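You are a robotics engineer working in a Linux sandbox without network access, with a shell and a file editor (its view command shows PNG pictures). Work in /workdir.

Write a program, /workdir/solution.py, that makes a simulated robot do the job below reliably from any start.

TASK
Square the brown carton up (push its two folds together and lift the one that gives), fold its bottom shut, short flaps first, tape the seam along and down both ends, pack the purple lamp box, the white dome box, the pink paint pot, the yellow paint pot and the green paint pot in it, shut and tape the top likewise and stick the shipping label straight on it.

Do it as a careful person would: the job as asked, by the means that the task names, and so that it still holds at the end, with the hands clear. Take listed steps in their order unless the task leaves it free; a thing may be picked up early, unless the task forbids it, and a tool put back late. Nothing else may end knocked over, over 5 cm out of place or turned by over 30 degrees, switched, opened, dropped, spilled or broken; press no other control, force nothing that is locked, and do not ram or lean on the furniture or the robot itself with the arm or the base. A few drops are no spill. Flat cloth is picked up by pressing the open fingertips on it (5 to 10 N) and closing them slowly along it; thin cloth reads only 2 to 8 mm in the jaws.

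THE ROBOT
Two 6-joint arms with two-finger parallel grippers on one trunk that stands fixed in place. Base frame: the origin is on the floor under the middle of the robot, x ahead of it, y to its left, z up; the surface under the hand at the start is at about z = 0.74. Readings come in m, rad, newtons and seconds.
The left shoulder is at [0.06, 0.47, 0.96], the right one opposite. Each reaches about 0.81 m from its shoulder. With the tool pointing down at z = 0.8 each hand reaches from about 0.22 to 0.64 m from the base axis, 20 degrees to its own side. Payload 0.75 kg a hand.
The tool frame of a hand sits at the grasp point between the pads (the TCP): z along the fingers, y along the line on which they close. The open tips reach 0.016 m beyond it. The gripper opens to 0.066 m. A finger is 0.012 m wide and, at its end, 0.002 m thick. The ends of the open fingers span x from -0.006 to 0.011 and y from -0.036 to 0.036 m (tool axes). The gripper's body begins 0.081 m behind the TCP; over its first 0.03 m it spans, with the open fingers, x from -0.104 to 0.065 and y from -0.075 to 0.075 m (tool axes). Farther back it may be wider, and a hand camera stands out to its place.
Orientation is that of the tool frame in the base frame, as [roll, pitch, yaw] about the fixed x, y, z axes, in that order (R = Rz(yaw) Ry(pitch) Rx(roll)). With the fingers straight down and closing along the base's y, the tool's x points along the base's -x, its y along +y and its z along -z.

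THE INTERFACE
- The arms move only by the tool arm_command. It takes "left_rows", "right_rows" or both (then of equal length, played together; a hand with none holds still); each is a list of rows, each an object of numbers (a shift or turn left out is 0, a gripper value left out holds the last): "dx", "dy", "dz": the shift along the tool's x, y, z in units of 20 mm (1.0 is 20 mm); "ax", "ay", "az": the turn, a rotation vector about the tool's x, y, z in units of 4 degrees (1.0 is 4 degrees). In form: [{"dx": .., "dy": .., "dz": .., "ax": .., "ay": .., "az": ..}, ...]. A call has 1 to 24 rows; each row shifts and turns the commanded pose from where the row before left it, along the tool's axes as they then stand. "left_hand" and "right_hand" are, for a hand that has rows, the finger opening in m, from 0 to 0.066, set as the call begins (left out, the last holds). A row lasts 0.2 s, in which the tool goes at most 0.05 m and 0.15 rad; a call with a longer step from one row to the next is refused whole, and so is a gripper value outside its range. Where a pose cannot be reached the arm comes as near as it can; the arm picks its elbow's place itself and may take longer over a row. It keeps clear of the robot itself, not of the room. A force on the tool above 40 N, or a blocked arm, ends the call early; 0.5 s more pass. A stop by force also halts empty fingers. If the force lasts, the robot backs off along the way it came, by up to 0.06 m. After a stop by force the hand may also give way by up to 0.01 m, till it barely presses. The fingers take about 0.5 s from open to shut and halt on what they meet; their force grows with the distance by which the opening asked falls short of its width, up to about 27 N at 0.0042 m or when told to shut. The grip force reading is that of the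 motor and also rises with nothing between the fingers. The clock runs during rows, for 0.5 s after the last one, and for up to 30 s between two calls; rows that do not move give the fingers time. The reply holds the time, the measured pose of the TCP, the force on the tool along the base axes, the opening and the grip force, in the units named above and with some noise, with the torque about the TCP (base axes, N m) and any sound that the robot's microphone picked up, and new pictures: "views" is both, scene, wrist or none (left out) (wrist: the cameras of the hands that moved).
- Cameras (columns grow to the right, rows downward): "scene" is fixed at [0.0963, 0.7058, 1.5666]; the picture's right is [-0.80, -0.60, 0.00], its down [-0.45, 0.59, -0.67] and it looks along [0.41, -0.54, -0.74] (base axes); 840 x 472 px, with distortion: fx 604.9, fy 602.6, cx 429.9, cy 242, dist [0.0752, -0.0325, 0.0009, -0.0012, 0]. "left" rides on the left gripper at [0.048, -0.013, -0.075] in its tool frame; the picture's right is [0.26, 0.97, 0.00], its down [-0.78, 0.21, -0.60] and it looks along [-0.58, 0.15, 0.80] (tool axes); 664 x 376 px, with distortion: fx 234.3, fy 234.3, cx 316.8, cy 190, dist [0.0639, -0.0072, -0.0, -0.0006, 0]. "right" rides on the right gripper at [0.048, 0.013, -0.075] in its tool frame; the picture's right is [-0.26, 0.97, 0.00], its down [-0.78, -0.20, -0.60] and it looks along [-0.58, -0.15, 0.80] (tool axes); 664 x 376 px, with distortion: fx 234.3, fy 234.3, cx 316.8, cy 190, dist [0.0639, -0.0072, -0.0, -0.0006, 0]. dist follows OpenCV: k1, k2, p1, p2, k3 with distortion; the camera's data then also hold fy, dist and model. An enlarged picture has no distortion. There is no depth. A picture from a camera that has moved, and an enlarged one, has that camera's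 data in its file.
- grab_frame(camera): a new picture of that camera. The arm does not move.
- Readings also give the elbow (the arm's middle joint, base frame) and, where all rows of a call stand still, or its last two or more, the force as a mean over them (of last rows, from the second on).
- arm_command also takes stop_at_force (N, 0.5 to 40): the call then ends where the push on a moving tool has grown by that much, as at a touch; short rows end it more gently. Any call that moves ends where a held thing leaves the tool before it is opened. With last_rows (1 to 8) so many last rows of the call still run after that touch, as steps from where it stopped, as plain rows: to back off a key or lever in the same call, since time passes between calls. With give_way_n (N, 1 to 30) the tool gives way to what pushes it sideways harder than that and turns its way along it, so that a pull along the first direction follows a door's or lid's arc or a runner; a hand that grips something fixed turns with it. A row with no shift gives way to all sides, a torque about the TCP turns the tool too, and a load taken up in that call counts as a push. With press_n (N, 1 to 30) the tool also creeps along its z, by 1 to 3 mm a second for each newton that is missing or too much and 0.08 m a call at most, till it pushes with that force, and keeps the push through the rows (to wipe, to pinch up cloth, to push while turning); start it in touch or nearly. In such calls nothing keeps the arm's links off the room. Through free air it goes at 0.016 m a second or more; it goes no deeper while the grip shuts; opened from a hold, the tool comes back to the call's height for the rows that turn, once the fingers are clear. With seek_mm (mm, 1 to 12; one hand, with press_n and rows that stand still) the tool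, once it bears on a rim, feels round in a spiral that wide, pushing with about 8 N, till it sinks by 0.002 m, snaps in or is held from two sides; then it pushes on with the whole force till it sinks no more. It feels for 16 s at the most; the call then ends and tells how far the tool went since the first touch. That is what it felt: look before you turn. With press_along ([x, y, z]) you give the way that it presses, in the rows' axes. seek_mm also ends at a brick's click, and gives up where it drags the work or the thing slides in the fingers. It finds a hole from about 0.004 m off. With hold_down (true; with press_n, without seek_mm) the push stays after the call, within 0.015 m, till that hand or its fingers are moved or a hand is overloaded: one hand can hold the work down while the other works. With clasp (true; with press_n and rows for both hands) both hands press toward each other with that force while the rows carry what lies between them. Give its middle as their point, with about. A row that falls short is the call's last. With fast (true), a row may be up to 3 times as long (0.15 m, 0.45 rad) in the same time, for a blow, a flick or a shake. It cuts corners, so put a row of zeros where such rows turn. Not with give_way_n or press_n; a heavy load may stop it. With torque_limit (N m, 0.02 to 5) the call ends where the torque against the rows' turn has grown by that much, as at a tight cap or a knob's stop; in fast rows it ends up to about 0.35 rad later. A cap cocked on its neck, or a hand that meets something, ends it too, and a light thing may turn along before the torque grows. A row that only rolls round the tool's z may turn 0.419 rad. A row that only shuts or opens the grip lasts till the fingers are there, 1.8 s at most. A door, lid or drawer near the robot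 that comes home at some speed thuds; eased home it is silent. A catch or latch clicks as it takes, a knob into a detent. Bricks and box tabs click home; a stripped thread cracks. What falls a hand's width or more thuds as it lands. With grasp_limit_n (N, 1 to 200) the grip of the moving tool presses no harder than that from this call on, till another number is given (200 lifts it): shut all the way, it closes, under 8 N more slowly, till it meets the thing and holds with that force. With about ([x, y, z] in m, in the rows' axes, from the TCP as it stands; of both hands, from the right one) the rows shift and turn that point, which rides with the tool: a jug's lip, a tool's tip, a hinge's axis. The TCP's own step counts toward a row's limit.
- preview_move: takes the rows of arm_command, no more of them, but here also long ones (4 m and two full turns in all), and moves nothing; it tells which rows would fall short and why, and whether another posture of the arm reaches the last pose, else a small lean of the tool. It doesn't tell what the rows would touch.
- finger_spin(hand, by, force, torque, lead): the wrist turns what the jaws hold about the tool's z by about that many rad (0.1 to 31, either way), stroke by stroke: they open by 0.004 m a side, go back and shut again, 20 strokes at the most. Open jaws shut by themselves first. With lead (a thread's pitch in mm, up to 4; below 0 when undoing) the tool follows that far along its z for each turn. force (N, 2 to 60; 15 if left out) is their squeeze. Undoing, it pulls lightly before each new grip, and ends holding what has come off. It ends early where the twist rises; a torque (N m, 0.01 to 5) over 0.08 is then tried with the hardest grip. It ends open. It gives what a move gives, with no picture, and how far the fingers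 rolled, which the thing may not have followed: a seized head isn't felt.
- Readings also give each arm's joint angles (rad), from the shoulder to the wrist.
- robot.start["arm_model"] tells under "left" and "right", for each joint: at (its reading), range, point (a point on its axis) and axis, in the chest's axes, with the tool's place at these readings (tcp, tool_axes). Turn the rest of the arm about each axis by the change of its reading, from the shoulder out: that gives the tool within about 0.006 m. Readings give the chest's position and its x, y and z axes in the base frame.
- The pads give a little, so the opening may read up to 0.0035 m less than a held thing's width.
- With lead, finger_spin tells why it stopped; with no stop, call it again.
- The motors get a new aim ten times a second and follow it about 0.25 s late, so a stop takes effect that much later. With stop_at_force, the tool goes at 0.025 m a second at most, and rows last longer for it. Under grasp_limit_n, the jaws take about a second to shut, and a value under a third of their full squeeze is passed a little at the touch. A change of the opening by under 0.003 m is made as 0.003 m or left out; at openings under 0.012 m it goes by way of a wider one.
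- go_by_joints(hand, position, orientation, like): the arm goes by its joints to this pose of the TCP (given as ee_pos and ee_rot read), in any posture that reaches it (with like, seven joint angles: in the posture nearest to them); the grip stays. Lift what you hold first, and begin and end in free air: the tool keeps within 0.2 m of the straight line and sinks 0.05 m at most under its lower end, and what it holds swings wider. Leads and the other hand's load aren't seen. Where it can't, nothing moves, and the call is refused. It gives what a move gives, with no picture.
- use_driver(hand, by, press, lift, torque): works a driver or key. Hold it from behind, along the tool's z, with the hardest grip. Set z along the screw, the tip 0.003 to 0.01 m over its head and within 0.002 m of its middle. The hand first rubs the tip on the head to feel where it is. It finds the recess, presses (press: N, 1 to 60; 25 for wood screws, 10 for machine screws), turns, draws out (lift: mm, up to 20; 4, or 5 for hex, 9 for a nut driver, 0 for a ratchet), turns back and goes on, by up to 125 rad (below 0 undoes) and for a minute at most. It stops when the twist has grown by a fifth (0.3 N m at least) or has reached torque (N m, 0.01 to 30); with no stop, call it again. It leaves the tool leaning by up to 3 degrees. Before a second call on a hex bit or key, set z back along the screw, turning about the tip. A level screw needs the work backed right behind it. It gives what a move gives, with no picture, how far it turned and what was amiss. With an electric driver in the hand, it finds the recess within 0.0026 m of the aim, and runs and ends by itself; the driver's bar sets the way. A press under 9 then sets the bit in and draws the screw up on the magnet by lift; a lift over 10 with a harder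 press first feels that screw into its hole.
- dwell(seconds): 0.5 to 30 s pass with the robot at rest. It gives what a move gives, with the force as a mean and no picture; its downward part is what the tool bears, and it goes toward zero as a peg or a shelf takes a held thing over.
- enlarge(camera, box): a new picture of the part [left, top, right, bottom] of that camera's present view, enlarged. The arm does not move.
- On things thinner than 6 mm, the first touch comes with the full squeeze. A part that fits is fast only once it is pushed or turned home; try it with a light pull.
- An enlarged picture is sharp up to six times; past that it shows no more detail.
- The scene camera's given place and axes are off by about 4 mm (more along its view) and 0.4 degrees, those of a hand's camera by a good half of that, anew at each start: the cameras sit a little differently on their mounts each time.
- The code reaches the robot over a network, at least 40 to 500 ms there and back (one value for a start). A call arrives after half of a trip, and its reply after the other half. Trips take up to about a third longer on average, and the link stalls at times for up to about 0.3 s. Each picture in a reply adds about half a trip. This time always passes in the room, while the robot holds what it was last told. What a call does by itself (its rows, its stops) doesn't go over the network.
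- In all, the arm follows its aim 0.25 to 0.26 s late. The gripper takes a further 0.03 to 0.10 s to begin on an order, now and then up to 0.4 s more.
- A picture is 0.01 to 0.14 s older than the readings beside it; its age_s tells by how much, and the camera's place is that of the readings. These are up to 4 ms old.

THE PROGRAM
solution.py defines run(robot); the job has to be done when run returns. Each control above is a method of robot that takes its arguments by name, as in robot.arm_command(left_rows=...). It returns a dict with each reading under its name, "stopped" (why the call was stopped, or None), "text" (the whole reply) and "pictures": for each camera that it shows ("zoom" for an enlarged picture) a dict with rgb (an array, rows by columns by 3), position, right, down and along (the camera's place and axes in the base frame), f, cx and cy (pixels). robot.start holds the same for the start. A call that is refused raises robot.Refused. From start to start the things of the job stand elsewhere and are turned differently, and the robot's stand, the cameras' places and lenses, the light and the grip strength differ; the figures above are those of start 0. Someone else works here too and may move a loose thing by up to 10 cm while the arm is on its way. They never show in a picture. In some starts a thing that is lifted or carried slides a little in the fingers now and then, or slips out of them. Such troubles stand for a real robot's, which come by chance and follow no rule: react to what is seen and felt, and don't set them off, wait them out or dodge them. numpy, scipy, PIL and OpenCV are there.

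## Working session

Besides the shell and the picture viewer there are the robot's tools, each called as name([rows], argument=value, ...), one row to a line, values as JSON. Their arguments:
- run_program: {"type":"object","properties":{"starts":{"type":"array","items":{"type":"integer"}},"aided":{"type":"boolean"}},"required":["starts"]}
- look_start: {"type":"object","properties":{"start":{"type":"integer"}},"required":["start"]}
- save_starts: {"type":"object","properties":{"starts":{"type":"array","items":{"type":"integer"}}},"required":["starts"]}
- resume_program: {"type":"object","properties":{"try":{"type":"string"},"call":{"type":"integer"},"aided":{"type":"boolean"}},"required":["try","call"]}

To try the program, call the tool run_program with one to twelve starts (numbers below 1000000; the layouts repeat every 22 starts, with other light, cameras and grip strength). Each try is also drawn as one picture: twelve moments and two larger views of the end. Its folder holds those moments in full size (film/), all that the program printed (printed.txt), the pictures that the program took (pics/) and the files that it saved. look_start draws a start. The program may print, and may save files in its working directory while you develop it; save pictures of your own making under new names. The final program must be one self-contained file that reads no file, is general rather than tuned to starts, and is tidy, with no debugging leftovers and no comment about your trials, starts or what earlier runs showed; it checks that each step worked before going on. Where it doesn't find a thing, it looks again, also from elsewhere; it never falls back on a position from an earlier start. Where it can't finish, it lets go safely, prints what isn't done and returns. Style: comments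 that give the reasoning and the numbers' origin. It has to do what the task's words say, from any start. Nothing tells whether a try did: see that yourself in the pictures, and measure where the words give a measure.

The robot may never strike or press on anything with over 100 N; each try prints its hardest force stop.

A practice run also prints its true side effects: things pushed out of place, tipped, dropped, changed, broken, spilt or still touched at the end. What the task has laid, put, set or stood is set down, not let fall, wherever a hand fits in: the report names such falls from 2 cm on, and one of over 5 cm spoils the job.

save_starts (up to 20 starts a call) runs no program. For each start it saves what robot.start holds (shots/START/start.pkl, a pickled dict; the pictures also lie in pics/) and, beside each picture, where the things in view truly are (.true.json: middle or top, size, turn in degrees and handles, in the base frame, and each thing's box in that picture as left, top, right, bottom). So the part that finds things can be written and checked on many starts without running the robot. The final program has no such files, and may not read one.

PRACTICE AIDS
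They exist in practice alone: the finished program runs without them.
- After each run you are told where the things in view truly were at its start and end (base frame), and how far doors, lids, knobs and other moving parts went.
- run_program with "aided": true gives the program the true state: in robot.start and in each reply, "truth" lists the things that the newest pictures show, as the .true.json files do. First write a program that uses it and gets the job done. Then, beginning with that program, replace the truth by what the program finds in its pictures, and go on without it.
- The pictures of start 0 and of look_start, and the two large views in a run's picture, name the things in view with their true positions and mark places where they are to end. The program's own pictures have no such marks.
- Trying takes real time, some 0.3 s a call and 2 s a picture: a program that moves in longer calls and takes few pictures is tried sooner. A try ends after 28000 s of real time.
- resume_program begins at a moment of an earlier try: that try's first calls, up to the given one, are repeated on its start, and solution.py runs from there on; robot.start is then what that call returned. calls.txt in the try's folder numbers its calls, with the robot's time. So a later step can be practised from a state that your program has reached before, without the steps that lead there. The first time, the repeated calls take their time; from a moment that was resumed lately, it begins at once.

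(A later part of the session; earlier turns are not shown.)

View /workdir/v/m1.png

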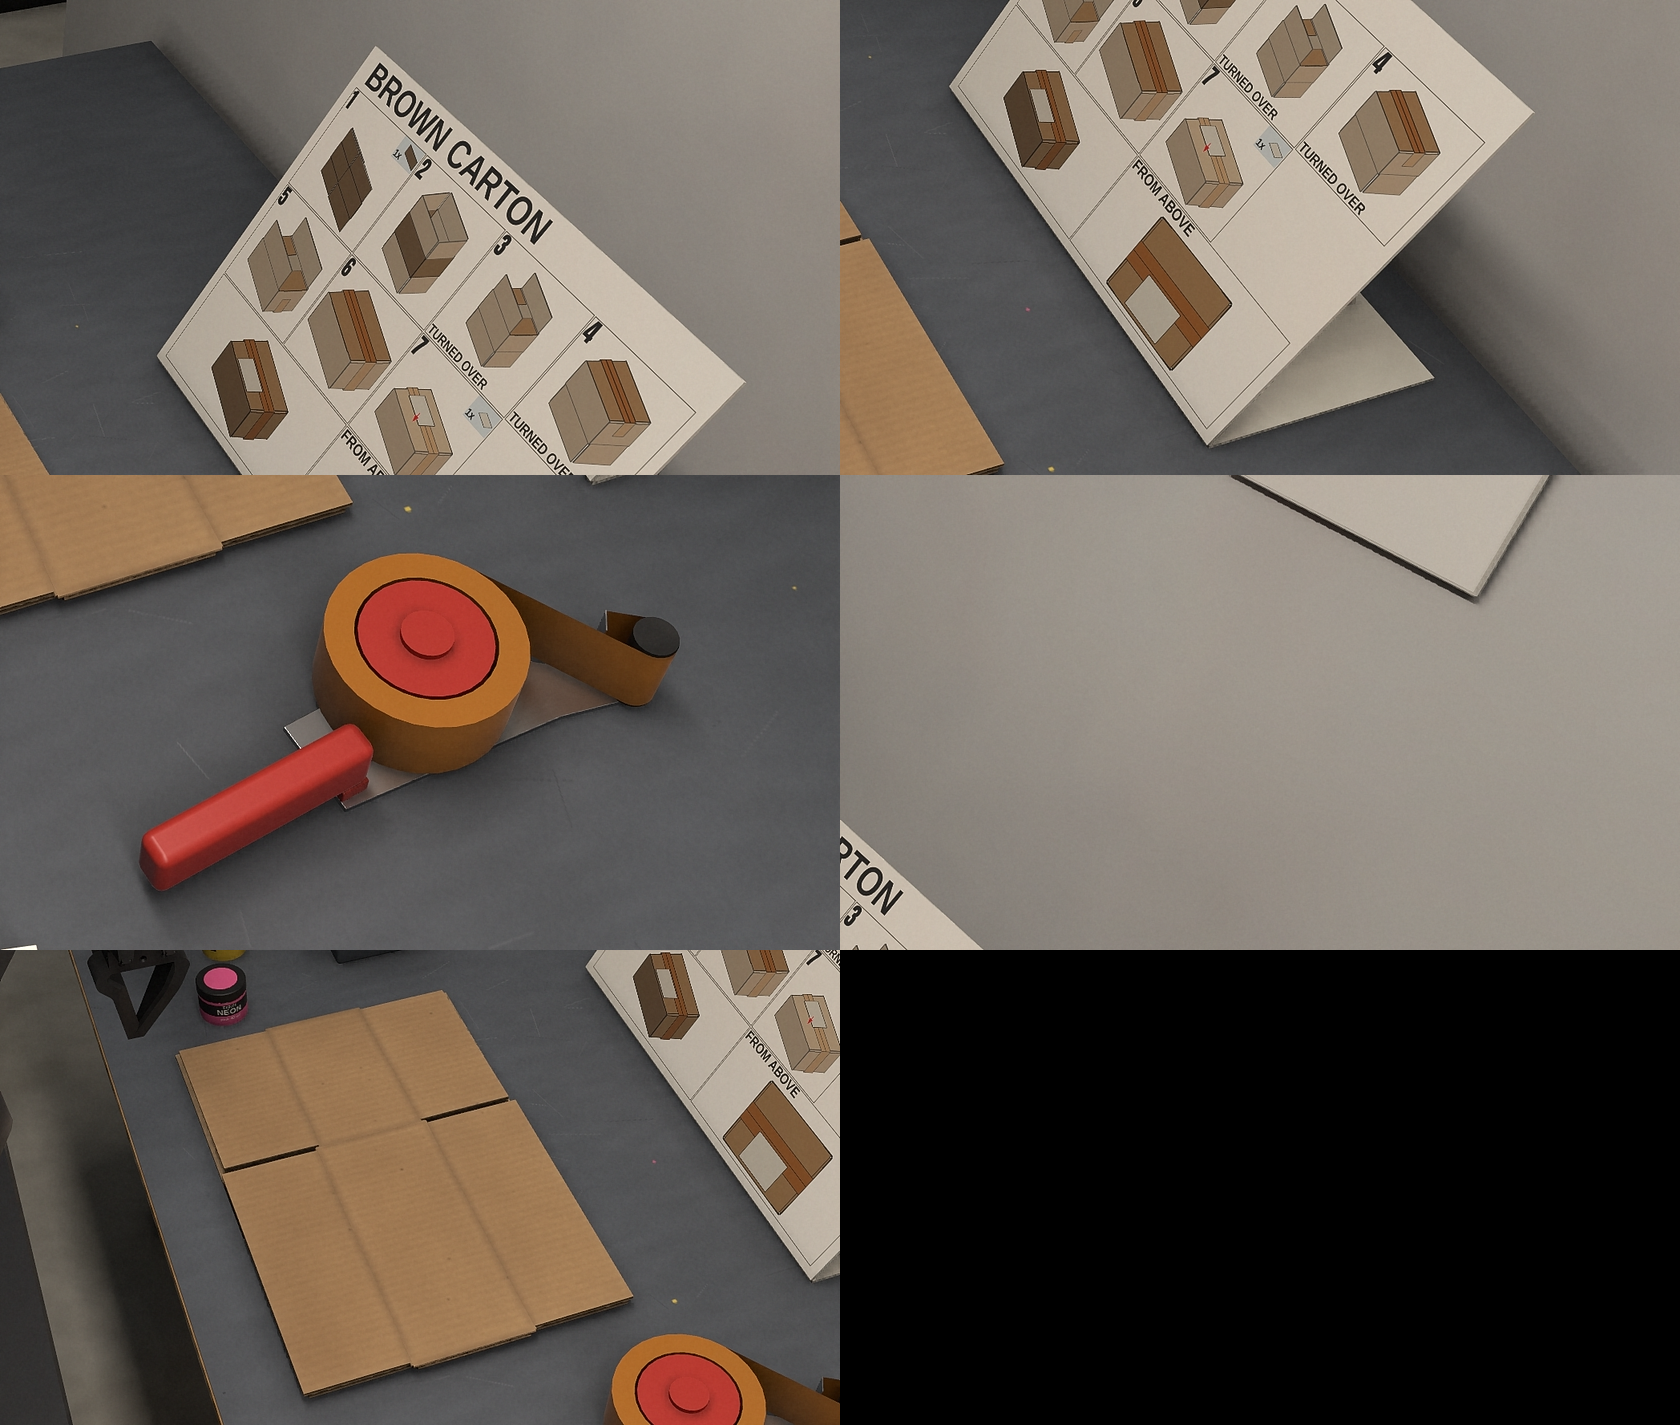

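View /workdir/runs/002_start11/film.png

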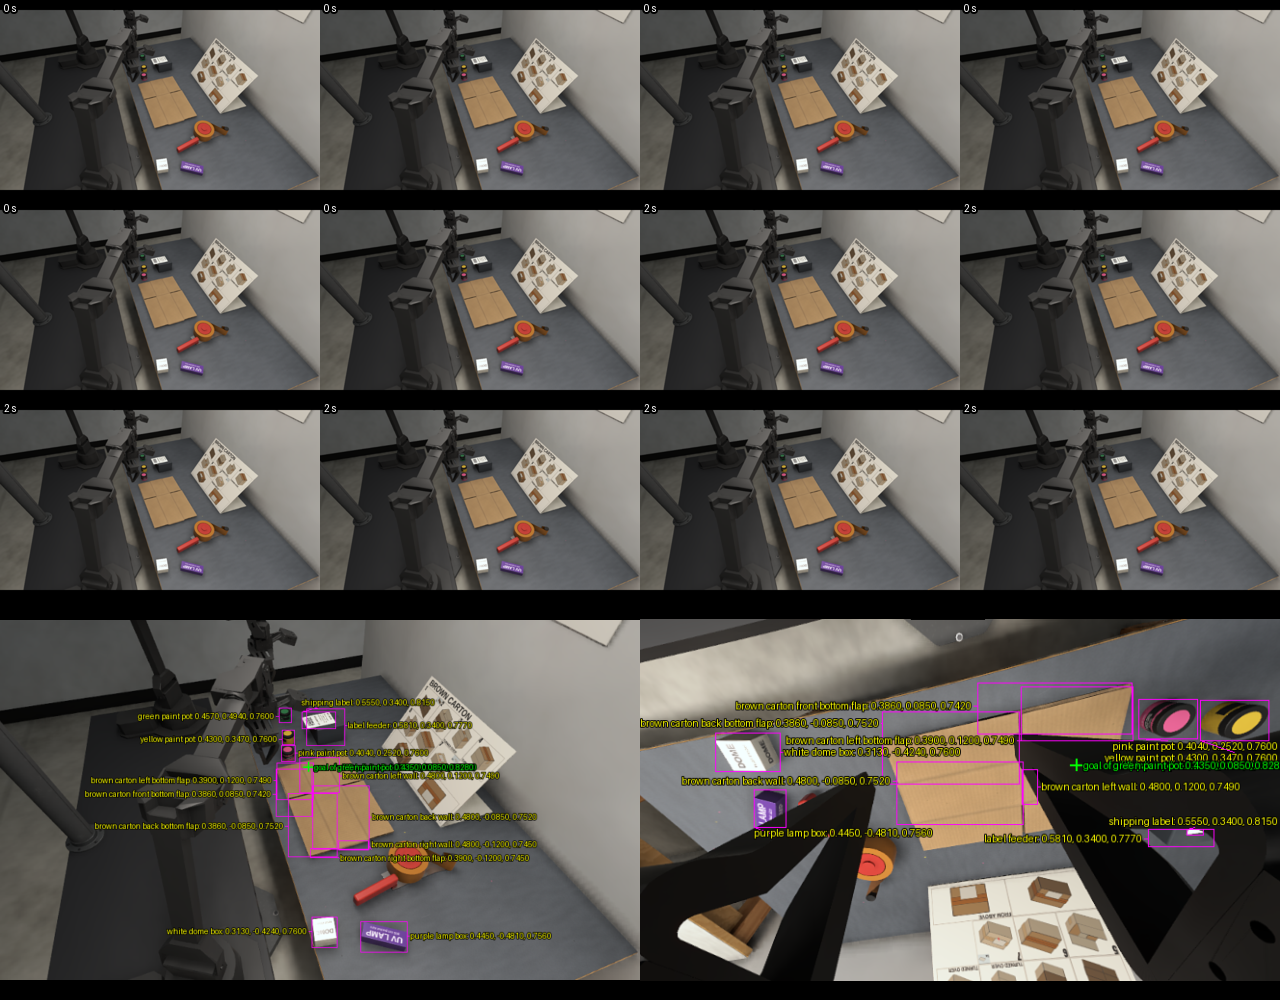

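```bash
cd /workdir; cat > solution.py <<'E'
import numpy as np, json, os, sys, time
from scipy.spatial.transform import Rotation as Rot
def run(robot):
    print(os.getcwd(), os.listdir('.'), os.path.exists('/workdir/dev'), sys.version, os.cpu_count())
    def show(r): print(r['text'].replace('\n',' | '))
    show(robot.start)
    for i in range(3):
        r=robot.arm_command(right_rows=[{}]); print(r['right_ee_pos'], r['right_ee_rot'], r['right_force'])
    r=robot.arm_command(right_rows=[{'dz':-1}]*4); show(r)
    for i in range(3):
        r=robot.arm_command(right_rows=[{}]); print(r['right_ee_pos'], r['right_ee_rot'], r['right_force'])
    r=robot.preview_move(right_rows=[{'dx':-10},{'dx':-10},{'dx':-10}]); print(r)
    def rpy(R): return Rot.from_matrix(R).as_euler('xyz').tolist()
    # look ahead
    R=Rot.from_euler('xyz',[np.pi,0,np.pi]).as_matrix()
    R1=Rot.from_euler('y',-60,degrees=True).as_matrix()@R
    r=robot.go_by_joints(hand='right',position=[0.45,-0.25,1.2],orientation=rpy(R1)); show(r)
    r=robot.grab_frame(camera='right'); print(r.keys())
    R1=Rot.from_euler('y',-20,degrees=True).as_matrix()@R
    r=robot.go_by_joints(hand='left',position=[0.55,0.05,1.0],orientation=rpy(R1)); show(r)
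    r=robot.grab_frame(camera='left')
    r=robot.enlarge(camera='left',box=[166,0,466,200])
E
```

```text
(no output)
```

run_program(starts=[11])

```text
start 11: the program crashed; ended at 11 s after 11 calls; force stops 0; side effects: none; picture: runs/003_start11/film.png
truly, at the start (base frame, m): brown carton middle [0.48, 0.085, 0.742], turned -90.0 degrees; purple lamp box middle [0.445, -0.481, 0.756], turned 147.0 degrees; brown carton inside top [0.435, 0.085, 0.828], turned -90.0 degrees; white dome box middle [0.313, -0.424, 0.76], turned 169.0 degrees; pink paint pot middle [0.404, 0.252, 0.76], turned 4.0 degrees; yellow paint pot middle [0.43, 0.347, 0.76], turned -136.0 degrees; green paint pot middle [0.457, 0.494, 0.76], turned -67.0 degrees; shipping label middle [0.555, 0.34, 0.815], turned -90.0 degrees; brown carton back bottom flap middle [0.386, -0.085, 0.752], turned to 0.0 degrees (shut 90.0, open 0.0); brown carton left bottom flap middle [0.39, 0.12, 0.749], turned to 0.0 degrees (shut 90.0, open 0.0); label feeder middle [0.581, 0.34, 0.777], turned -90.0 degrees; brown carton right bottom flap middle [0.39, -0.12, 0.745], turned to -0.0 degrees (shut 90.0, open 0.0); brown carton left wall middle [0.48, 0.12, 0.749], turned to 2.0 degrees (shut 90.0, open 0.0); brown carton front bottom flap middle [0.386, 0.085, 0.742], turned to 0.0 degrees (shut 90.0, open 0.0); brown carton back wall middle [0.48, -0.085, 0.752], turned to 178.0 degrees (shut 90.0, open 0.0); brown carton right wall middle [0.48, -0.12, 0.745], turned to 2.0 degrees (shut 90.0, open 0.0)
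truly, at the end (base frame, m): brown carton middle [0.48, 0.085, 0.742], turned -90.0 degrees; purple lamp box middle [0.445, -0.481, 0.756], turned 147.0 degrees; brown carton inside top [0.435, 0.085, 0.828], turned -90.0 degrees; white dome box middle [0.313, -0.424, 0.76], turned 169.0 degrees; pink paint pot middle [0.404, 0.252, 0.76], turned 4.0 degrees; yellow paint pot middle [0.43, 0.347, 0.76], turned -136.0 degrees; green paint pot middle [0.457, 0.494, 0.76], turned -67.0 degrees; shipping label middle [0.555, 0.34, 0.815], turned -90.0 degrees; brown carton left bottom flap middle [0.39, 0.12, 0.749], turned to 0.0 degrees (shut 90.0, open 0.0); label feeder middle [0.581, 0.34, 0.777], turned -90.0 degrees; brown carton left wall middle [0.48, 0.12, 0.749], turned to 2.0 degrees (shut 90.0, open 0.0); brown carton front bottom flap middle [0.386, 0.085, 0.742], turned to 0.0 degrees (shut 90.0, open 0.0); brown carton left top flap middle [0.57, 0.12, 0.749], turned to 0.0 degrees (shut 90.0, open 0.0); brown carton front top flap middle [0.574, 0.085, 0.742], turned to 0.0 degrees (shut 90.0, open 0.0); red tape gun middle [0.559, -0.336, 0.769], turned 10.0 degrees
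truly, parts that move: brown carton back bottom flap turns from 90 (shut) to 0 (open) degrees: 0 at the start, 0 to 0 on the way, 0 at the end; brown carton left bottom flap turns from 90 (shut) to 0 (open) degrees: 0 at the start, 0 to 0 on the way, 0 at the end; brown carton right bottom flap turns from 90 (shut) to 0 (open) degrees: -0 at the start, -0 to -0 on the way, -0 at the end; brown carton left wall turns from 90 (shut) to 0 (open) degrees: 2 at the start, 2 to 2 on the way, 2 at the end; brown carton front bottom flap turns from 90 (shut) to 0 (open) degrees: 0 at the start, 0 to 0 on the way, 0 at the end; brown carton back wall turns from 90 (shut) to 0 (open) degrees: 178 at the start, 178 to 178 on the way, 178 at the end; brown carton right wall turns from 90 (shut) to 0 (open) degrees: 2 at the start, 2 to 2 on the way, 2 at the end; brown carton left top flap turns from 90 (shut) to 0 (open) degrees: 0 at the start, 0 to 0 on the way, 0 at the end
.4429, 1.261] | right_ee_pos: [0.2791, -0.0749, 1.1493] | right_ee_rot: [3.14, -0.001, -3.136] | right_force: [-4.3, -7.9, -5.9] | right_wrist_torque: [0.07, -0.05, 0.01] | right_width: 0.0661 | right_finger_force: 0.0 | right_joint angles: [1.063, 0.485, 0.0, 0.559, 0.003, 2.098, 1.058] | right_elbow: [0.154, -0.3021, 1.1981] | right joints allow a turn about the tool's z of: [1.92, -4.014] | chest position: [-0.0002, 0.0, 0.96] | chest axes: [[1.0, 0.0, 0.0], [0.0, 1.0, 0.0], [0.0, 0.0, 1.0]]
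[0.2792, -0.0752, 1.1499] [3.14, -0.001, -3.136] [-4.9, -7.6, -7.4]
[0.2793, -0.0752, 1.15] [3.14, -0.001, -3.136] [-4.0, -7.2, -6.1]
[0.2794, -0.0752, 1.15] [3.14, -0.001, -3.136] [-4.3, -7.4, -5.8]
{'stopped': None, 'text': 'right hand would fall short: row 1, 2, 3 (row 1: joint 5 at its end (1 is at the shoulder); short by 0.179 m and 0.0 rad; no clear posture reaches the last pose from here)', 'right hand would fall short': 'row 1, 2, 3 (row 1: joint 5 at its end (1 is at the shoulder); short by 0.179 m and 0.0 rad; no clear posture reaches the last pose from here)', 'pictures': {}}
clock: 9.9 | left_ee_pos: [0.3648, 0.2962, 1.0372] | left_ee_rot: [3.135, -0.007, 3.14] | left_force: [-1.0, 0.6, -0.2] | left_wrist_torque: [-0.02, -0.03, 0.0] | left_width: 0.0661 | left_finger_force: 0.0 | left_joint angles: [0.518, -0.019, 0.0, 1.67, -0.002, 1.501, 0.517] | left_elbow: [0.107, 0.4429, 1.261] | right_ee_pos: [0.4543, -0.2435, 1.1848] | right_ee_rot: [-3.108, 1.012, -3.119] | right_force: [4.0, 4.2, 2.1] | right_wrist_torque: [-0.04, 0.12, -0.1] | right_width: 0.0661 | right_finger_force: 0.1 | right_joint angles: [0.796, -0.122, 0.0, 1.609, -0.817, 1.005, 1.009] | right_elbow: [0.0761, -0.454, 1.265] | chest position: [-0.0002, 0.0, 0.96] | chest axes: [[1.0, 0.0, 0.0], [0.0, 1.0, 0.0], [0.0, 0.0, 1.0]]
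dict_keys(['stopped', 'text', 'taken', 'pictures'])
Traceback (most recent call last):
  File "solution.py", line 20, in run
    r=robot.go_by_joints(hand='left',position=[0.55,0.05,1.0],orientation=rpy(R1)); show(r)
Refused: it found no way there; nothing moved
```

```bash
cd /workdir; cat runs/003_start11/printed.txt | cut -c1-900 | head -12; cat runs/003_start11/calls.txt; ls runs/003_start11/pics
```

```text
/workdir/runs/003_start11 ['.link', 'solution.py', 'printed.txt', 'pics'] True 3.13.15 (main, Aug  5 2026, 12:25:43) [GCC 15.3.0] 2
clock: 0.0 | left_ee_pos: [0.3645, 0.2963, 1.0368] | left_ee_rot: [3.135, -0.009, 3.14] | left_force: [-0.1, 0.0, -0.3] | left_wrist_torque: [-0.02, -0.02, -0.02] | left_width: 0.0661 | left_finger_force: 0.0 | left_joint angles: [0.518, -0.019, 0.0, 1.672, 0.0, 1.501, 0.517] | left_elbow: [0.107, 0.4429, 1.261] | right_ee_pos: [0.2804, -0.0736, 1.065] | right_ee_rot: [-3.131, -0.005, -3.138] | right_force: [0.0, 0.2, 0.5] | right_wrist_torque: [-0.01, -0.02, -0.02] | right_width: 0.0661 | right_finger_force: 0.0 | right_joint angles: [1.063, 0.351, 0.0, 1.073, 0.0, 1.728, 1.059] | right_elbow: [0.1371, -0.331, 1.2209] | chest position: [-0.0002, 0.0, 0.96] | chest axes: [[1.0, 0.0, 0.0], [0.0, 1.0, 0.0], [0.0, 0.0, 1.0]]
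[0.2802, -0.0732, 1.0647] [-3.133, -0.007, -3.138] [1.9, 3.9, 3.8]
[0.2802, -0.0733, 1.0645] [-3.133, -0.007, -3.138] [1.9, 2.6, 2.4]
[0.2802, -0.0731, 1.0645] [-3.133, -0.007, -3.138] [0.3, 1.8, 1.4]
clock: 4.4 | left_ee_pos: [0.3648, 0.2964, 1.037] | left_ee_rot: [3.135, -0.009, 3.14] | left_force: [0.1, 0.5, -0.7] | left_wrist_torque: [-0.03, -0.03, 0.02] | left_width: 0.0661 | left_finger_force: 0.0 | left_joint angles: [0.518, -0.019, 0.0, 1.67, -0.002, 1.501, 0.517] | left_elbow: [0.107, 0.4429, 1.261] | right_ee_pos: [0.2791, -0.0749, 1.1493] | right_ee_rot: [3.14, -0.001, -3.136] | right_force: [-4.3, -7.9, -5.9] | right_wrist_torque: [0.07, -0.05, 0.01] | right_width: 0.0661 | right_finger_force: 0.0 | right_joint angles: [1.063, 0.485, 0.0, 0.559, 0.003, 2.098, 1.058] | right_elbow: [0.154, -0.3021, 1.1981] | right joints allow a turn about the tool's z of: [1.92, -4.014] | chest position: [-0.0002, 0.0, 0.96] | chest axes: [[1.0, 0.0, 0.0], [0.0, 1.0, 0.0], [0.0, 0.0, 1.0]]
[0.2792, -0.0752, 1.1499] [3.14, -0.001, -3.136] [-4.9, -7.6, -7.4]
[0.2793, -0.0752, 1.15] [3.14, -0.001, -3.136] [-4.0, -7.2, -6.1]
[0.2794, -0.0752, 1.15] [3.14, -0.001, -3.136] [-4.3, -7.4, -5.8]
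{'stopped': None, 'text': 'right hand would fall short: row 1, 2, 3 (row 1: joint 5 at its end (1 is at the shoulder); short by 0.179 m and 0.0 rad; no clear posture reaches the last pose from here)', 'right hand would fall short': 'row 1, 2, 3 (row 1: joint 5 at its end (1 is at the shoulder); short by 0.179 m and 0.0 rad; no clear posture reaches the last pose from here)', 'pictures': {}}
clock: 9.9 | left_ee_pos: [0.3648, 0.2962, 1.0372] | left_ee_rot: [3.135, -0.007, 3.14] | left_force: [-1.0, 0.6, -0.2] | left_wrist_torque: [-0.02, -0.03, 0.0] | left_width: 0.0661 | left_finger_force: 0.0 | left_joint angles: [0.518, -0.019, 0.0, 1.67, -0.002, 1.501, 0.517] | left_elbow: [0.107, 0.4429, 1.261] | right_ee_pos: [0.4543, -0.2435, 1.1848] | right_ee_rot: [-3.108, 1.012, -3.119] | right_force: [4.0, 4.2, 2.1] | right_wrist_torque: [-0.04, 0.12, -0.1] | right_width: 0.0661 | right_finger_force: 0.1 | right_joint angles: [0.796, -0.122, 0.0, 1.609, -0.817, 1.005, 1.009] | right_elbow: [0.0761, -0.454, 1.265] | chest position: [-0.0002, 0.0, 0.96] | chest axes: [[1.0, 0.0, 0.0], [0.0, 1.0, 0.0], [0.0, 0.0, 1.0]]
dict_keys(['stopped', 'text', 'taken', 'pictures'])
1 0.9 s arm_command
2 1.9 s arm_command
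3 2.9 s arm_command
4 4.4 s arm_command
5 5.4 s arm_command
6 6.4 s arm_command
7 7.4 s arm_command
8 7.7 s preview_move
9 9.9 s go_by_joints
10 10.2 s grab_frame
000_left.json
000_left.png
000_right.json
000_right.png
000_scene.json
000_scene.png
011_right.json
011_right.png
```

View /workdir/runs/003_start11/pics/011_right.png

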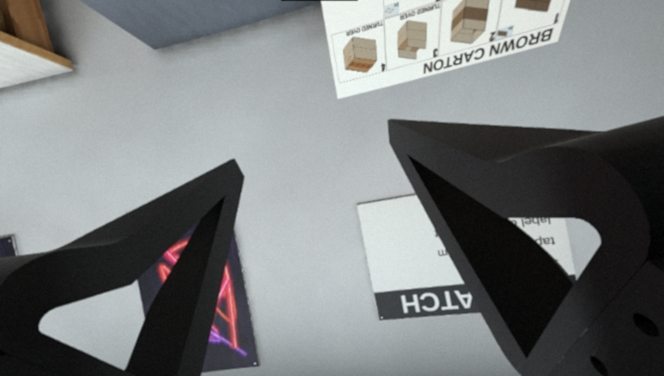

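```bash
cd /workdir; python3 - <<'E'
import pickle, numpy as np
np.set_printoptions(precision=4,suppress=True,linewidth=200)
from scipy.spatial.transform import Rotation as Rot
for s in range(20):
    d=pickle.load(open(f'shots/{s}/start.pkl','rb'))
    p=d['pictures']
    print(s,d['chest position'],d['arm_model']['left']['point'][1],d['left_ee_pos'],d['right_ee_pos'],p['scene']['position'],p['scene']['f'],p['scene']['rgb'].shape,p['left']['f'],p['left']['rgb'].shape,p['right']['f'])
for s in (0,5,11):
  d=pickle.load(open(f'shots/{s}/start.pkl','rb'))
  for h in ('left','right'):
    m=d['arm_model'][h]
    # bring to zero configuration
    pts=np.array(m['point']); ax=np.array(m['axis']); q=np.array(m['at']); tcp=np.array(m['tcp']); R=np.array(m['tool_axes']).T
    for i in range(7):
        if i==2: continue
        Q=Rot.from_rotvec(-q[i]*ax[i]/np.linalg.norm(ax[i])).as_matrix()
        for j in range(i+1,7):
            pts[j]=pts[i]+Q@(pts[j]-pts[i]); ax[j]=Q@ax[j]
        tcp=pts[i]+Q@(tcp-pts[i]); R=Q@R
    if s==0: print(h); print(pts); print(ax); print(tcp); print(R)
    Rm=Rot.from_euler('xyz',d[h+'_ee_rot']).as_matrix(); c=d['pictures'][h]
    print(s,h,'cam',Rm.T@(c['position']-np.array(d[h+'_ee_pos'])),Rm.T@c['right'],Rm.T@c['down'],Rm.T@c['along'],c['cx'],c['cy'],c['dist'])
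E
```

```text
0 [0.0, -0.0, 0.9601] [0.06, 0.47, 0.0] [0.3037, 0.1826, 1.075] [0.3403, -0.0968, 1.0086] [0.0963 0.7058 1.5666] 604.9 (472, 840, 3) 234.3 (376, 664, 3) 234.3
1 [-0.0001, -0.0, 0.9602] [0.06, 0.47, 0.0] [0.3554, 0.2204, 1.039] [0.3376, -0.1065, 0.9861] [-0.2491  0.4181  1.5162] 640.4 (472, 840, 3) 234.3 (376, 664, 3) 234.3
2 [0.0001, -0.0001, 0.96] [0.06, 0.47, 0.0] [0.376, 0.1832, 0.9772] [0.3366, -0.1089, 1.0154] [-0.1078  0.4144  1.7022] 477.0 (472, 840, 3) 234.3 (376, 664, 3) 234.3
3 [-0.0001, -0.0, 0.9599] [0.06, 0.47, 0.0] [0.3169, 0.1591, 1.0463] [0.3296, -0.1303, 1.0053] [ 0.2922 -0.7882  1.5716] 404.6 (472, 840, 3) 234.3 (376, 664, 3) 234.3
4 [0.0, -0.0, 0.9599] [0.06, 0.47, 0.0] [0.4714, 0.3582, 0.9882] [0.2844, -0.0579, 1.0496] [-0.1498  0.7626  1.873 ] 640.4 (472, 840, 3) 234.3 (376, 664, 3) 234.3
5 [0.0, 0.0, 0.96] [0.06, 0.47, 0.0] [0.4143, 0.2901, 1.0137] [0.3319, -0.122, 0.9963] [-0.1049  0.6774  2.0061] 640.4 (472, 840, 3) 234.3 (376, 664, 3) 234.3
6 [-0.0001, 0.0002, 0.9598] [0.06, 0.47, 0.0] [0.3102, 0.1715, 1.0711] [0.3344, -0.1148, 1.0274] [0.4029 0.6421 1.5783] 497.0 (472, 840, 3) 234.3 (376, 664, 3) 234.3
7 [0.0, 0.0002, 0.9599] [0.06, 0.47, 0.0] [0.3474, 0.3338, 1.0026] [0.3536, 0.0045, 0.9703] [0.2079 1.1109 1.7603] 640.4 (472, 840, 3) 234.3 (376, 664, 3) 234.3
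8 [-0.0002, 0.0, 0.96] [0.06, 0.47, 0.0] [0.3697, 0.1959, 0.9998] [0.3402, -0.0984, 0.9866] [0.1595 0.7556 1.3977] 589.1 (472, 840, 3) 234.3 (376, 664, 3) 234.3
9 [-0.0, -0.0, 0.96] [0.06, 0.47, 0.0] [0.2715, 0.1023, 1.0754] [0.3238, -0.1437, 0.9976] [0.2135 0.7191 1.4929] 548.0 (472, 840, 3) 234.3 (376, 664, 3) 234.3
10 [0.0001, -0.0001, 0.96] [0.06, 0.47, 0.0] [0.3468, 0.2346, 1.0386] [0.3468, -0.068, 1.0077] [ 0.072  -0.8784  1.9444] 518.9 (472, 840, 3) 234.3 (376, 664, 3) 234.3
11 [-0.0002, 0.0, 0.96] [0.06, 0.47, 0.0] [0.3645, 0.2963, 1.0368] [0.2804, -0.0736, 1.065] [ 0.2175 -0.7249  1.5889] 447.1 (472, 840, 3) 234.3 (376, 664, 3) 234.3
12 [-0.0, 0.0001, 0.96] [0.06, 0.47, 0.0] [0.3358, 0.1127, 1.0409] [0.3971, -0.2259, 0.999] [0.0999 0.9184 1.7561] 640.4 (472, 840, 3) 234.3 (376, 664, 3) 234.3
13 [0.0, 0.0002, 0.96] [0.06, 0.47, 0.0] [0.416, 0.4154, 1.0326] [0.3504, -0.0446, 0.9806] [0.049  0.5934 1.6035] 490.4 (472, 840, 3) 234.3 (376, 664, 3) 234.3
14 [-0.0, -0.0, 0.96] [0.06, 0.47, 0.0] [0.3157, 0.1604, 1.0305] [0.2796, -0.0779, 1.0764] [ 0.3708 -0.6828  1.6631] 357.0 (472, 840, 3) 234.3 (376, 664, 3) 234.3
15 [-0.0, 0.0, 0.9601] [0.06, 0.47, 0.0] [0.267, 0.114, 1.082] [0.2775, -0.0832, 1.0715] [0.2944 0.6433 1.6326] 497.8 (472, 840, 3) 234.3 (376, 664, 3) 234.3
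16 [-0.0, 0.0, 0.9601] [0.06, 0.47, 0.0] [0.4242, 0.3909, 1.044] [0.351, -0.0426, 0.992] [0.3264 0.9269 1.3976] 499.1 (472, 840, 3) 234.3 (376, 664, 3) 234.3
17 [0.0, -0.0001, 0.96] [0.06, 0.47, 0.0] [0.4391, 0.4079, 0.9756] [0.3891, -0.6179, 0.9381] [ 0.2233 -0.6117  1.7855] 418.6 (472, 840, 3) 234.3 (376, 664, 3) 234.3
18 [0.0001, 0.0001, 0.96] [0.06, 0.47, 0.0] [0.3082, 0.1749, 1.0604] [0.2811, -0.0706, 1.0536] [ 0.2634 -0.7438  1.6084] 424.6 (472, 840, 3) 234.3 (376, 664, 3) 234.3
19 [0.0001, 0.0001, 0.96] [0.06, 0.47, 0.0] [0.3961, 0.2871, 1.0214] [0.3512, -0.0449, 1.0078] [0.0692 1.146  1.707 ] 640.4 (472, 840, 3) 234.3 (376, 664, 3) 234.3
left
[[ 0.06    0.47   -0.048 ]
 [ 0.06    0.47    0.    ]
 [ 0.06    0.47    0.    ]
 [ 0.1196  0.47    0.3   ]
 [ 0.1196  0.4699  0.5   ]
 [ 0.1196  0.47    0.5999]
 [ 0.1195  0.47    0.7047]]
[[ 0.      0.     -1.    ]
 [-0.0001  1.      0.    ]
 [ 0.      0.      0.    ]
 [-0.0001  1.     -0.    ]
 [ 0.0001 -0.     -1.    ]
 [-0.0001  1.      0.0001]
 [ 0.0001 -0.     -1.    ]]
[0.1194 0.47   0.7997]
[[ 1.      0.0008 -0.0009]
 [-0.0008  1.      0.    ]
 [ 0.0009  0.0001  1.    ]]
0 left cam [ 0.0475 -0.0128 -0.0744] [ 0.2562  0.9667 -0.0014] [-0.7761  0.2047 -0.5965] [-0.5763  0.1539  0.8026] 316.8 190.0 [ 0.0639 -0.0072 -0.     -0.0006  0.    ]
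right
[[ 0.06   -0.47   -0.0481]
 [ 0.06   -0.47    0.    ]
 [ 0.06   -0.47    0.    ]
 [ 0.1195 -0.47    0.3   ]
 [ 0.1195 -0.47    0.5001]
 [ 0.1195 -0.47    0.6   ]
 [ 0.1195 -0.47    0.7048]]
[[ 0.      0.      1.    ]
 [-0.      1.      0.    ]
 [ 0.      0.      0.    ]
 [-0.      1.      0.    ]
 [-0.0001 -0.      1.    ]
 [ 0.      1.      0.    ]
 [-0.0001  0.      1.    ]]
[ 0.1194 -0.47    0.7998]
[[ 1.     -0.0008 -0.0009]
 [ 0.0007  1.      0.    ]
 [ 0.0009 -0.      1.    ]]
0 right cam [ 0.0478  0.0111 -0.0752] [-0.2537  0.9673 -0.0011] [-0.7765 -0.2044 -0.5961] [-0.5768 -0.1504  0.8029] 316.8 190.0 [ 0.0639 -0.0072 -0.     -0.0006  0.    ]
5 left cam [ 0.0473 -0.0126 -0.0744] [ 0.256   0.9667 -0.0005] [-0.7764  0.2055 -0.5958] [-0.5758  0.153   0.8032] 316.8 190.0 [ 0.0639 -0.0072 -0.     -0.0006  0.    ]
5 right cam [ 0.0477  0.0114 -0.0754] [-0.2564  0.9665 -0.0002] [-0.776  -0.206  -0.5961] [-0.5762 -0.1526  0.8029] 316.8 190.0 [ 0.0639 -0.0072 -0.     -0.0006  0.    ]
11 left cam [ 0.0475 -0.0129 -0.0744] [ 0.257   0.9663 -0.0006] [-0.7758  0.206  -0.5965] [-0.5763  0.1538  0.8027] 316.8 190.0 [ 0.0639 -0.0072 -0.     -0.0006  0.    ]
11 right cam [ 0.0486  0.0119 -0.0754] [-0.2564  0.9665 -0.0004] [-0.7763 -0.2061 -0.5956] [-0.5758 -0.1525  0.8032] 316.8 190.0 [ 0.0639 -0.0072 -0.     -0.0006  0.    ]
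```

```bash
cd /workdir; cat > dev/lib0.py <<'E'
import numpy as np, cv2, json, time
from scipy.spatial.transform import Rotation as Rot
np.set_printoptions(precision=4,suppress=True,linewidth=200)
def unit(v):
    v=np.asarray(v,float); return v/np.linalg.norm(v)
def rot(axis,deg): return Rot.from_rotvec(unit(axis)*np.radians(deg)).as_matrix()
X,Y,Z=np.eye(3)
DOWN=np.diag([-1.,1,-1])
SH={'left':np.array([0.06,0.47,0.96]),'right':np.array([0.06,-0.47,0.96])}
LO=np.array([-3.054,-1.815,0.035,-3.054,-1.8326,-3.054]); HI=np.array([3.054,1.2217,3.1067,3.054,2.199,3.054])
def Rz(a): c,s=np.cos(a),np.sin(a); return np.array([[c,-s,0],[s,c,0],[0,0,1]])
def Ry(a): c,s=np.cos(a),np.sin(a); return np.array([[c,0,s],[0,1,0],[-s,0,c]])
def fk(h,q,full=False):
    s=1 if h=='right' else -1
    R1=Rz(s*q[0])@Ry(q[1]); e=SH[h]+R1@[0.0595,0,0.3]
    R2=R1@Ry(q[2]); w=e+R2@[0,0,0.3]
    R=R2@Rz(s*q[3])@Ry(q[4])@Rz(s*q[5])
    p=w+R[:,2]*0.1998
    return (p,R,e,w) if full else (p,R)
def ik_all(h,p,R):
    s=1 if h=='right' else -1
    w=p-R[:,2]*0.1998-SH[h]
    a=np.arctan2(w[1],w[0]); r=np.hypot(w[0],w[1]); d=np.linalg.norm(w)
    L1=np.hypot(0.0595,0.3); o=np.arctan2(0.0595,0.3); L2=0.3
    c=(d*d-L1*L1-L2*L2)/(2*L1*L2)
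    if abs(c)>1: return []
    b=np.arccos(c)
    t=np.arctan2(r,w[2])-np.arctan2(L2*np.sin(b),L1+L2*np.cos(b))
    q1=t-o; q2=b+o
    M=(Rz(a)@Ry(q1+q2)).T@R
    out=[]
    for sg in (1,-1):
        q4=sg*np.arccos(np.clip(M[2,2],-1,1))
        q3=np.arctan2(sg*M[1,2],sg*M[0,2]); q5=np.arctan2(sg*M[2,1],-sg*M[2,0])
        out.append(np.array([s*a,q1,q2,s*q3,q4,s*q5]))
    return out
def margin(q): return float(np.min(np.minimum(q-LO,HI-q)))
def q6(j): return np.array(j)[[0,1,3,4,5,6]]
def q7(q): return [float(v) for v in (q[0],q[1],0,q[2],q[3],q[4],q[5])]
def project(c,P):
    P=np.atleast_2d(P)-np.array(c['position'])
    v=P@np.array([c['right'],c['down'],c['along']]).T
    x,y=v[:,0]/v[:,2],v[:,1]/v[:,2]
    if 'dist' in c:
        k1,k2,p1,p2,k3=c['dist']; r2=x*x+y*y; f=1+k1*r2+k2*r2*r2+k3*r2**3
        x,y=x*f+2*p1*x*y+p2*(r2+2*x*x), y*f+p1*(r2+2*y*y)+2*p2*x*y
    return np.c_[c['f']*x+c['cx'],c.get('fy',c['f'])*y+c['cy']]
def rays(c,uv):
    uv=np.atleast_2d(np.asarray(uv,float))
    K=np.array([[c['f'],0,c['cx']],[0,c.get('fy',c['f']),c['cy']],[0,0,1]])
    n=cv2.undistortPoints(uv.reshape(-1,1,2),K,np.array(c.get('dist',np.zeros(5)),float)).reshape(-1,2)
    d=np.c_[n,np.ones(len(n))]@np.array([c['right'],c['down'],c['along']])
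    return d/np.linalg.norm(d,axis=1,keepdims=True)
def on_z(c,uv,z):
    d=rays(c,uv); o=np.array(c['position'])
    return o+d*((z-o[2])/d[:,2])[:,None]
def loadpic(path):
    c=json.load(open(path.replace('.png','.json')))
    c['rgb']=cv2.imread(path)[:,:,::-1].copy(); return c
def topview(c,z,x0=0.15,x1=0.95,y0=-0.75,y1=0.75,res=0.001):
    xs=np.arange(x1,x0,-res); ys=np.arange(y1,y0,-res)
    G=np.stack(np.meshgrid(xs,ys,indexing='ij'),-1).reshape(-1,2)
    P=np.c_[G,np.full(len(G),z)]
    uv=project(c,P); v=(P-np.array(c['position']))@np.array([c['right'],c['down'],c['along']]).T
    bad=(v[:,2]<0.02)|(np.hypot(v[:,0],v[:,1])>2.0*v[:,2])
    uv[bad]=-10
    uv=uv.reshape(len(xs),len(ys),2).astype(np.float32)
    return cv2.remap(c['rgb'],uv[...,0],uv[...,1],cv2.INTER_LINEAR)
E
cd dev; python3 - <<'E'
from lib0 import *
import pickle
from scipy.optimize import least_squares
for s in range(20):
    d=pickle.load(open(f'../shots/{s}/start.pkl','rb'))
    out=f'{s}'
    for h in ('left','right','scene'):
        c=d['pictures'][h]
        if h!='scene':
            q=q6(d['arm_model'][h]['at']); p,R=fk(h,q)
            if s<2: print(p-d[h+'_ee_pos'],[ (x-q) for x in ik_all(h,p,R)][0])
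        T=json.load(open(f'../shots/{s}/pics/000_{h}.true.json'))['things']
        H,W=c['rgb'].shape[:2]
        P=[];U=[]
        for t in T:
            if 'box' in t and ('pot' in t['name'] or 'dome' in t['name'] or 'lamp' in t['name'] or t['name'] in('brown carton','shipping label')):
                b=t['box']
                if b[0]>2 and b[1]>2 and b[2]<W-2 and b[3]<H-2:
                    sz=np.array(t['size'])/2
                    if 'pot' in t['name']:
                        a=np.linspace(0,6.28,24); C=np.array([[0.024*np.cos(x),0.024*np.sin(x),z] for x in a for z in (-.02,.02)])
                    else: C=np.array([[i,j,k] for i in(-1,1) for j in (-1,1) for k in (-1,1)])*sz@Rz(np.radians(t['yaw'])).T
                    uv=project(c,C+t['centre'])
                    e=np.r_[uv.min(0),uv.max(0)]-b
                    out+=f' {h[0]}:{t["name"][:5]} {np.round(e).astype(int)}'
    print(out)
E
```

```text
[-0.0003  0.0001 -0.0002] [ 0. -0.  0. -0.  0.  0.]
[ 0.0001 -0.0001 -0.0003] [-0.  0. -0. -0.  0. -0.]
0 l:pink  [  1 -13   2  -9] l:yello [ -3 -22  14  -9] l:green [  2 -11   4  -8] l:shipp [ 2 -7  1 -8] r:purpl [ 9 -5 10 -7] r:white [10 -9 31 10] s:brown [ -1 -40  12  -1] s:pink  [-2 -1 -1  0] s:yello [-1 -1  0  0] s:green [-1 -1  0 -1] s:shipp [-1 -1 -1 -1]
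[ 0.0002  0.0001 -0.    ] [ 0.  0. -0. -0.  0.  0.]
[-0.0002  0.     -0.0001] [-0.  0. -0. -0.  0. -0.]
1 l:brown [-60   3  -5   1] l:pink  [-5  2 -6  2] l:yello [-4  5 -4  4] l:green [-7  4 -9  4] l:shipp [-6  1 -5  1] r:shipp [ 29 -38  78 -14] s:brown [ -3 -44  20  -3] s:purpl [-4  0 -4 -1] s:white [-4 -1 -3  0] s:pink  [-3 -2 -2 -1] s:yello [-3 -1 -3 -1] s:green [-13  -2  -3  -1] s:shipp [-6 -2 -3 -2]
2 l:brown [-147 -109   -1    5] l:pink  [-2  5 -2  6] l:green [-1  6 -2  5] l:shipp [-1  4 -1  3] r:purpl [  0 -15   2 -17] s:brown [  0 -34  15   2] s:purpl [ 0  4 -1  5] s:white [-1  3 -1  4] s:yello [-1  1  8  3] s:green [0 2 0 4] s:shipp [-1  2 31 11]
3 l:pink  [  0 -12   1 -10] l:green [  2 -14   3 -11] l:shipp [  0 -10   0 -14] r:purpl [18  6 11  3] r:pink  [ 25 -21  43   4] r:shipp [-10 -10  31  25] s:purpl [ 0 -2  0 -2] s:white [-1 -2  0 -3] s:pink  [ 1 -2  1 -2] s:yello [ 0 -8  1 -1] s:green [-3 -3  4  2] s:shipp [ 0 -1  1 -1]
4 l:yello [ -5 -12  -3 -10] l:green [ -2 -12   0 -11] l:shipp [-10 -20  -3 -11] r:purpl [-9 -5 -7 -5] r:white [-14  -5 -10  -5] s:purpl [ 0 -1  0  0] s:white [ 1 -1  1  0] s:pink  [ 0 -1  0  0] s:yello [ 0 -1  1  0] s:green [ 0 -1  0 -1] s:shipp [ 0 -1 22 -1]
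5 l:brown [-295 -181   -6   11] l:yello [-3 -3 -3 -3] l:shipp [ 2  8 -4  3] r:purpl [10 44  2 27] r:white [19 38 14 32] s:brown [  0 -38  22   2] s:purpl [0 3 1 3] s:white [1 3 0 3] s:pink  [0 1 6 2] s:yello [-1  2  0  2] s:green [-12   2   0   7] s:shipp [ 1 -7  2  2]
6 l:brown [-54 -27   1 -10] l:pink  [  3 -12   4 -11] l:yello [  3 -14   5 -11] l:green [  3 -12   4 -11] l:shipp [  5 -10   4 -12] r:purpl [4 5 3 6] r:white [ 4  5 22 22] r:pink  [ 1 -7  3 -8] s:brown [ -1 -85  15  -2] s:purpl [-4  0 -1  5] s:white [-3 -1 -2 -1] s:pink  [-1 -1 -1 -2] s:yello [-1 -3 -1 -2] s:green [-1 -3  0 -2] s:shipp [ 0 -1 -1 -2]
7 l:brown [-76 -10  -8   9] l:pink  [-7 -1 -8 -1] l:yello [-9  6 -9  6] l:green [-6  2 -6 22] l:shipp [-2  4  1  5] r:purpl [-6 16 -4 18] s:brown [  0 -64  41   3] s:purpl [ -5 -16  10   4] s:pink  [-1  4 -1  5] s:yello [0 4 0 4] s:green [0 4 0 4] s:shipp [ 0  4 -1  5]
8 l:brown [-78 -30   1  -2] l:pink  [-3  4 -2  5] l:yello [-5  6 -4 11] l:green [1 0 3 1] l:shipp [-8 -2 -4  2] r:purpl [-16 -21  -7 -20] r:white [-19 -19 -13 -12] s:brown [  0 -87  28   2] s:purpl [-1  2  0  3] s:white [-1  2  0  3] s:pink  [-1  2 -1  3] s:yello [-2  1 -2  3] s:green [-1  2  0  3] s:shipp [-2  1 -1  1]
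9 l:pink  [  3 -22   5 -19] l:yello [  6 -27  10 -23] l:shipp [  8 -18   7 -19] r:purpl [-10 -12  -6 -13] s:brown [ -7 -80  20  -3] s:purpl [ -8 -19  -4  -1] s:pink  [-6 -4 -6 -2] s:yello [-7 -3 -7 -2] s:green [-8 -2 -7  0] s:shipp [-8 -3 -7 -2]
10 l:brown [-73 -14 -12   1] l:pink  [-12  -2 -12  -1] l:yello [-9 -2 -8 -1] l:shipp [-6  0 -8 -1] r:purpl [-18  -1 -11  -3] s:purpl [ 1 -4  1 -3] s:white [ 0 -3  1 -2] s:pink  [ 2 -3  3 -3] s:green [ 2 -3  9  2] s:shipp [-7 -4  2  0]
11 l:brown [-54   0   1   8] l:pink  [1 9 2 7] l:yello [1 4 2 4] l:green [3 1 6 3] l:shipp [6 5 4 5] r:purpl [10 -3 12 10] r:white [ 7 -1  7 -1] r:pink  [ 14 -21  20 -19] r:yello [ 21 -25  31 -22] r:shipp [ 16 -82 104 -15] s:purpl [-1  2  0  3] s:white [-1  1 -1  2] s:pink  [-1  0 -1  1] s:yello [-1 -1  0  1] s:green [-1  0  0  1] s:shipp [-1  1  0  1]
12 l:pink  [13 38 10 31] l:yello [ 7 27  7 28] l:green [ 7 36  7 33] l:shipp [ 3 22  5 25] s:brown [  0 -74   0   0] s:purpl [-8  0  1 23] s:white [1 0 1 1] s:pink  [1 0 0 1] s:yello [1 0 1 1] s:green [2 0 1 1] s:shipp [1 1 1 0]
13 l:yello [-2 -3 -2 -3] l:green [-1 -5  0 -4] l:shipp [-3 -7 -1 -5] r:purpl [-22  17 -14   8] s:purpl [1 1 1 0] s:white [2 0 2 0] s:pink  [ 0 -3  0 -3] s:yello [ 1 -4  1 -3] s:green [ 1 -3  0 -3] s:shipp [ 2 -4  6 -3]
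14 l:brown [-54  -3  -5  -2] l:pink  [-8 -2 11  2] l:yello [-5 -2 -6 -2] l:green [-14   5 -11  14] l:shipp [-10  -4  -8  -2] r:purpl [ 3 -4  2 -4] r:white [ 6 -2  5 -3] r:shipp [-26 -47  20  -3] s:purpl [-1  0 -2  0] s:white [-2  0 -2  0] s:pink  [-1  0 -2  1] s:yello [-1  0  0  0] s:green [-1  0 -1  1] s:shipp [-1  1 -2  0]
15 l:pink  [-5 -7 -4 -5] l:yello [-6 -7 -5 -5] l:green [-19  -7  -2   2] l:shipp [ -2 -10  17  -5] r:purpl [-1 -1 -3 -1] r:white [5 2 6 4] r:pink  [  3 -16   7 -14] r:yello [  0 -12   2 -10] s:brown [ -1 -77  36  -1] s:purpl [-1 -1 -2 -1] s:white [-1 -2 -1  4] s:pink  [-2 -3 -2 -1] s:yello [-2 -2 -3 -2] s:green [-2 -3 -2 -3] s:shipp [-1 -2 -3 -2]
16 l:pink  [ 2 18  3 18] l:yello [ 6 24  5 22] l:shipp [ 3 10  5 13] r:purpl [ 1 -2 -1 -3] r:white [ 8  0  4 -1] s:brown [  0 -72  -1  -4] s:purpl [ 2 -4  0 -2] s:white [ 1 -4  1 -3] s:pink  [-1 -5 -2 -4] s:yello [-2 -5 -1 -3] s:green [ 0 -4  0 -3] s:shipp [-2 -5  0 -5]
17 l:pink  [ 7 -1 10  0] l:shipp [-34 -10   8   5] s:purpl [0 1 0 3] s:white [ 0  3 -1  3] s:pink  [0 2 0 3] s:yello [0 2 1 2] s:green [1 2 0 3] s:shipp [0 2 0 1]
18 l:pink  [ 9 14 11 14] l:yello [ 9 10  9 10] l:green [ 8 11  9 19] l:shipp [5 9 7 9] r:purpl [13 10  9  7] r:white [ 9  4 19 17] r:yello [  5 -14   9 -14] r:shipp [ 10 -72  81 -11] s:purpl [-2  3 -2  3] s:white [-1  3 -2  3] s:pink  [-4  2  1  3] s:yello [0 2 1 3] s:green [0 2 0 3] s:shipp [0 2 1 3]
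19 l:pink  [ 5 -1  4 -1] l:yello [1 2 2 4] l:green [5 0 4 0] l:shipp [ 2 -1  1 -4] r:purpl [-13   0  -8  -2] r:white [-17  -3 -13  -1] s:brown [ -1 -69   9  -3] s:purpl [ -3 -17   6  -3] s:white [-8 -4 -4  0] s:pink  [-3 -3 -2 -1] s:yello [-2 -1 -1  0] s:green [-2 -2 -1 -2] s:shipp [-3 -1 -3 -2]
```

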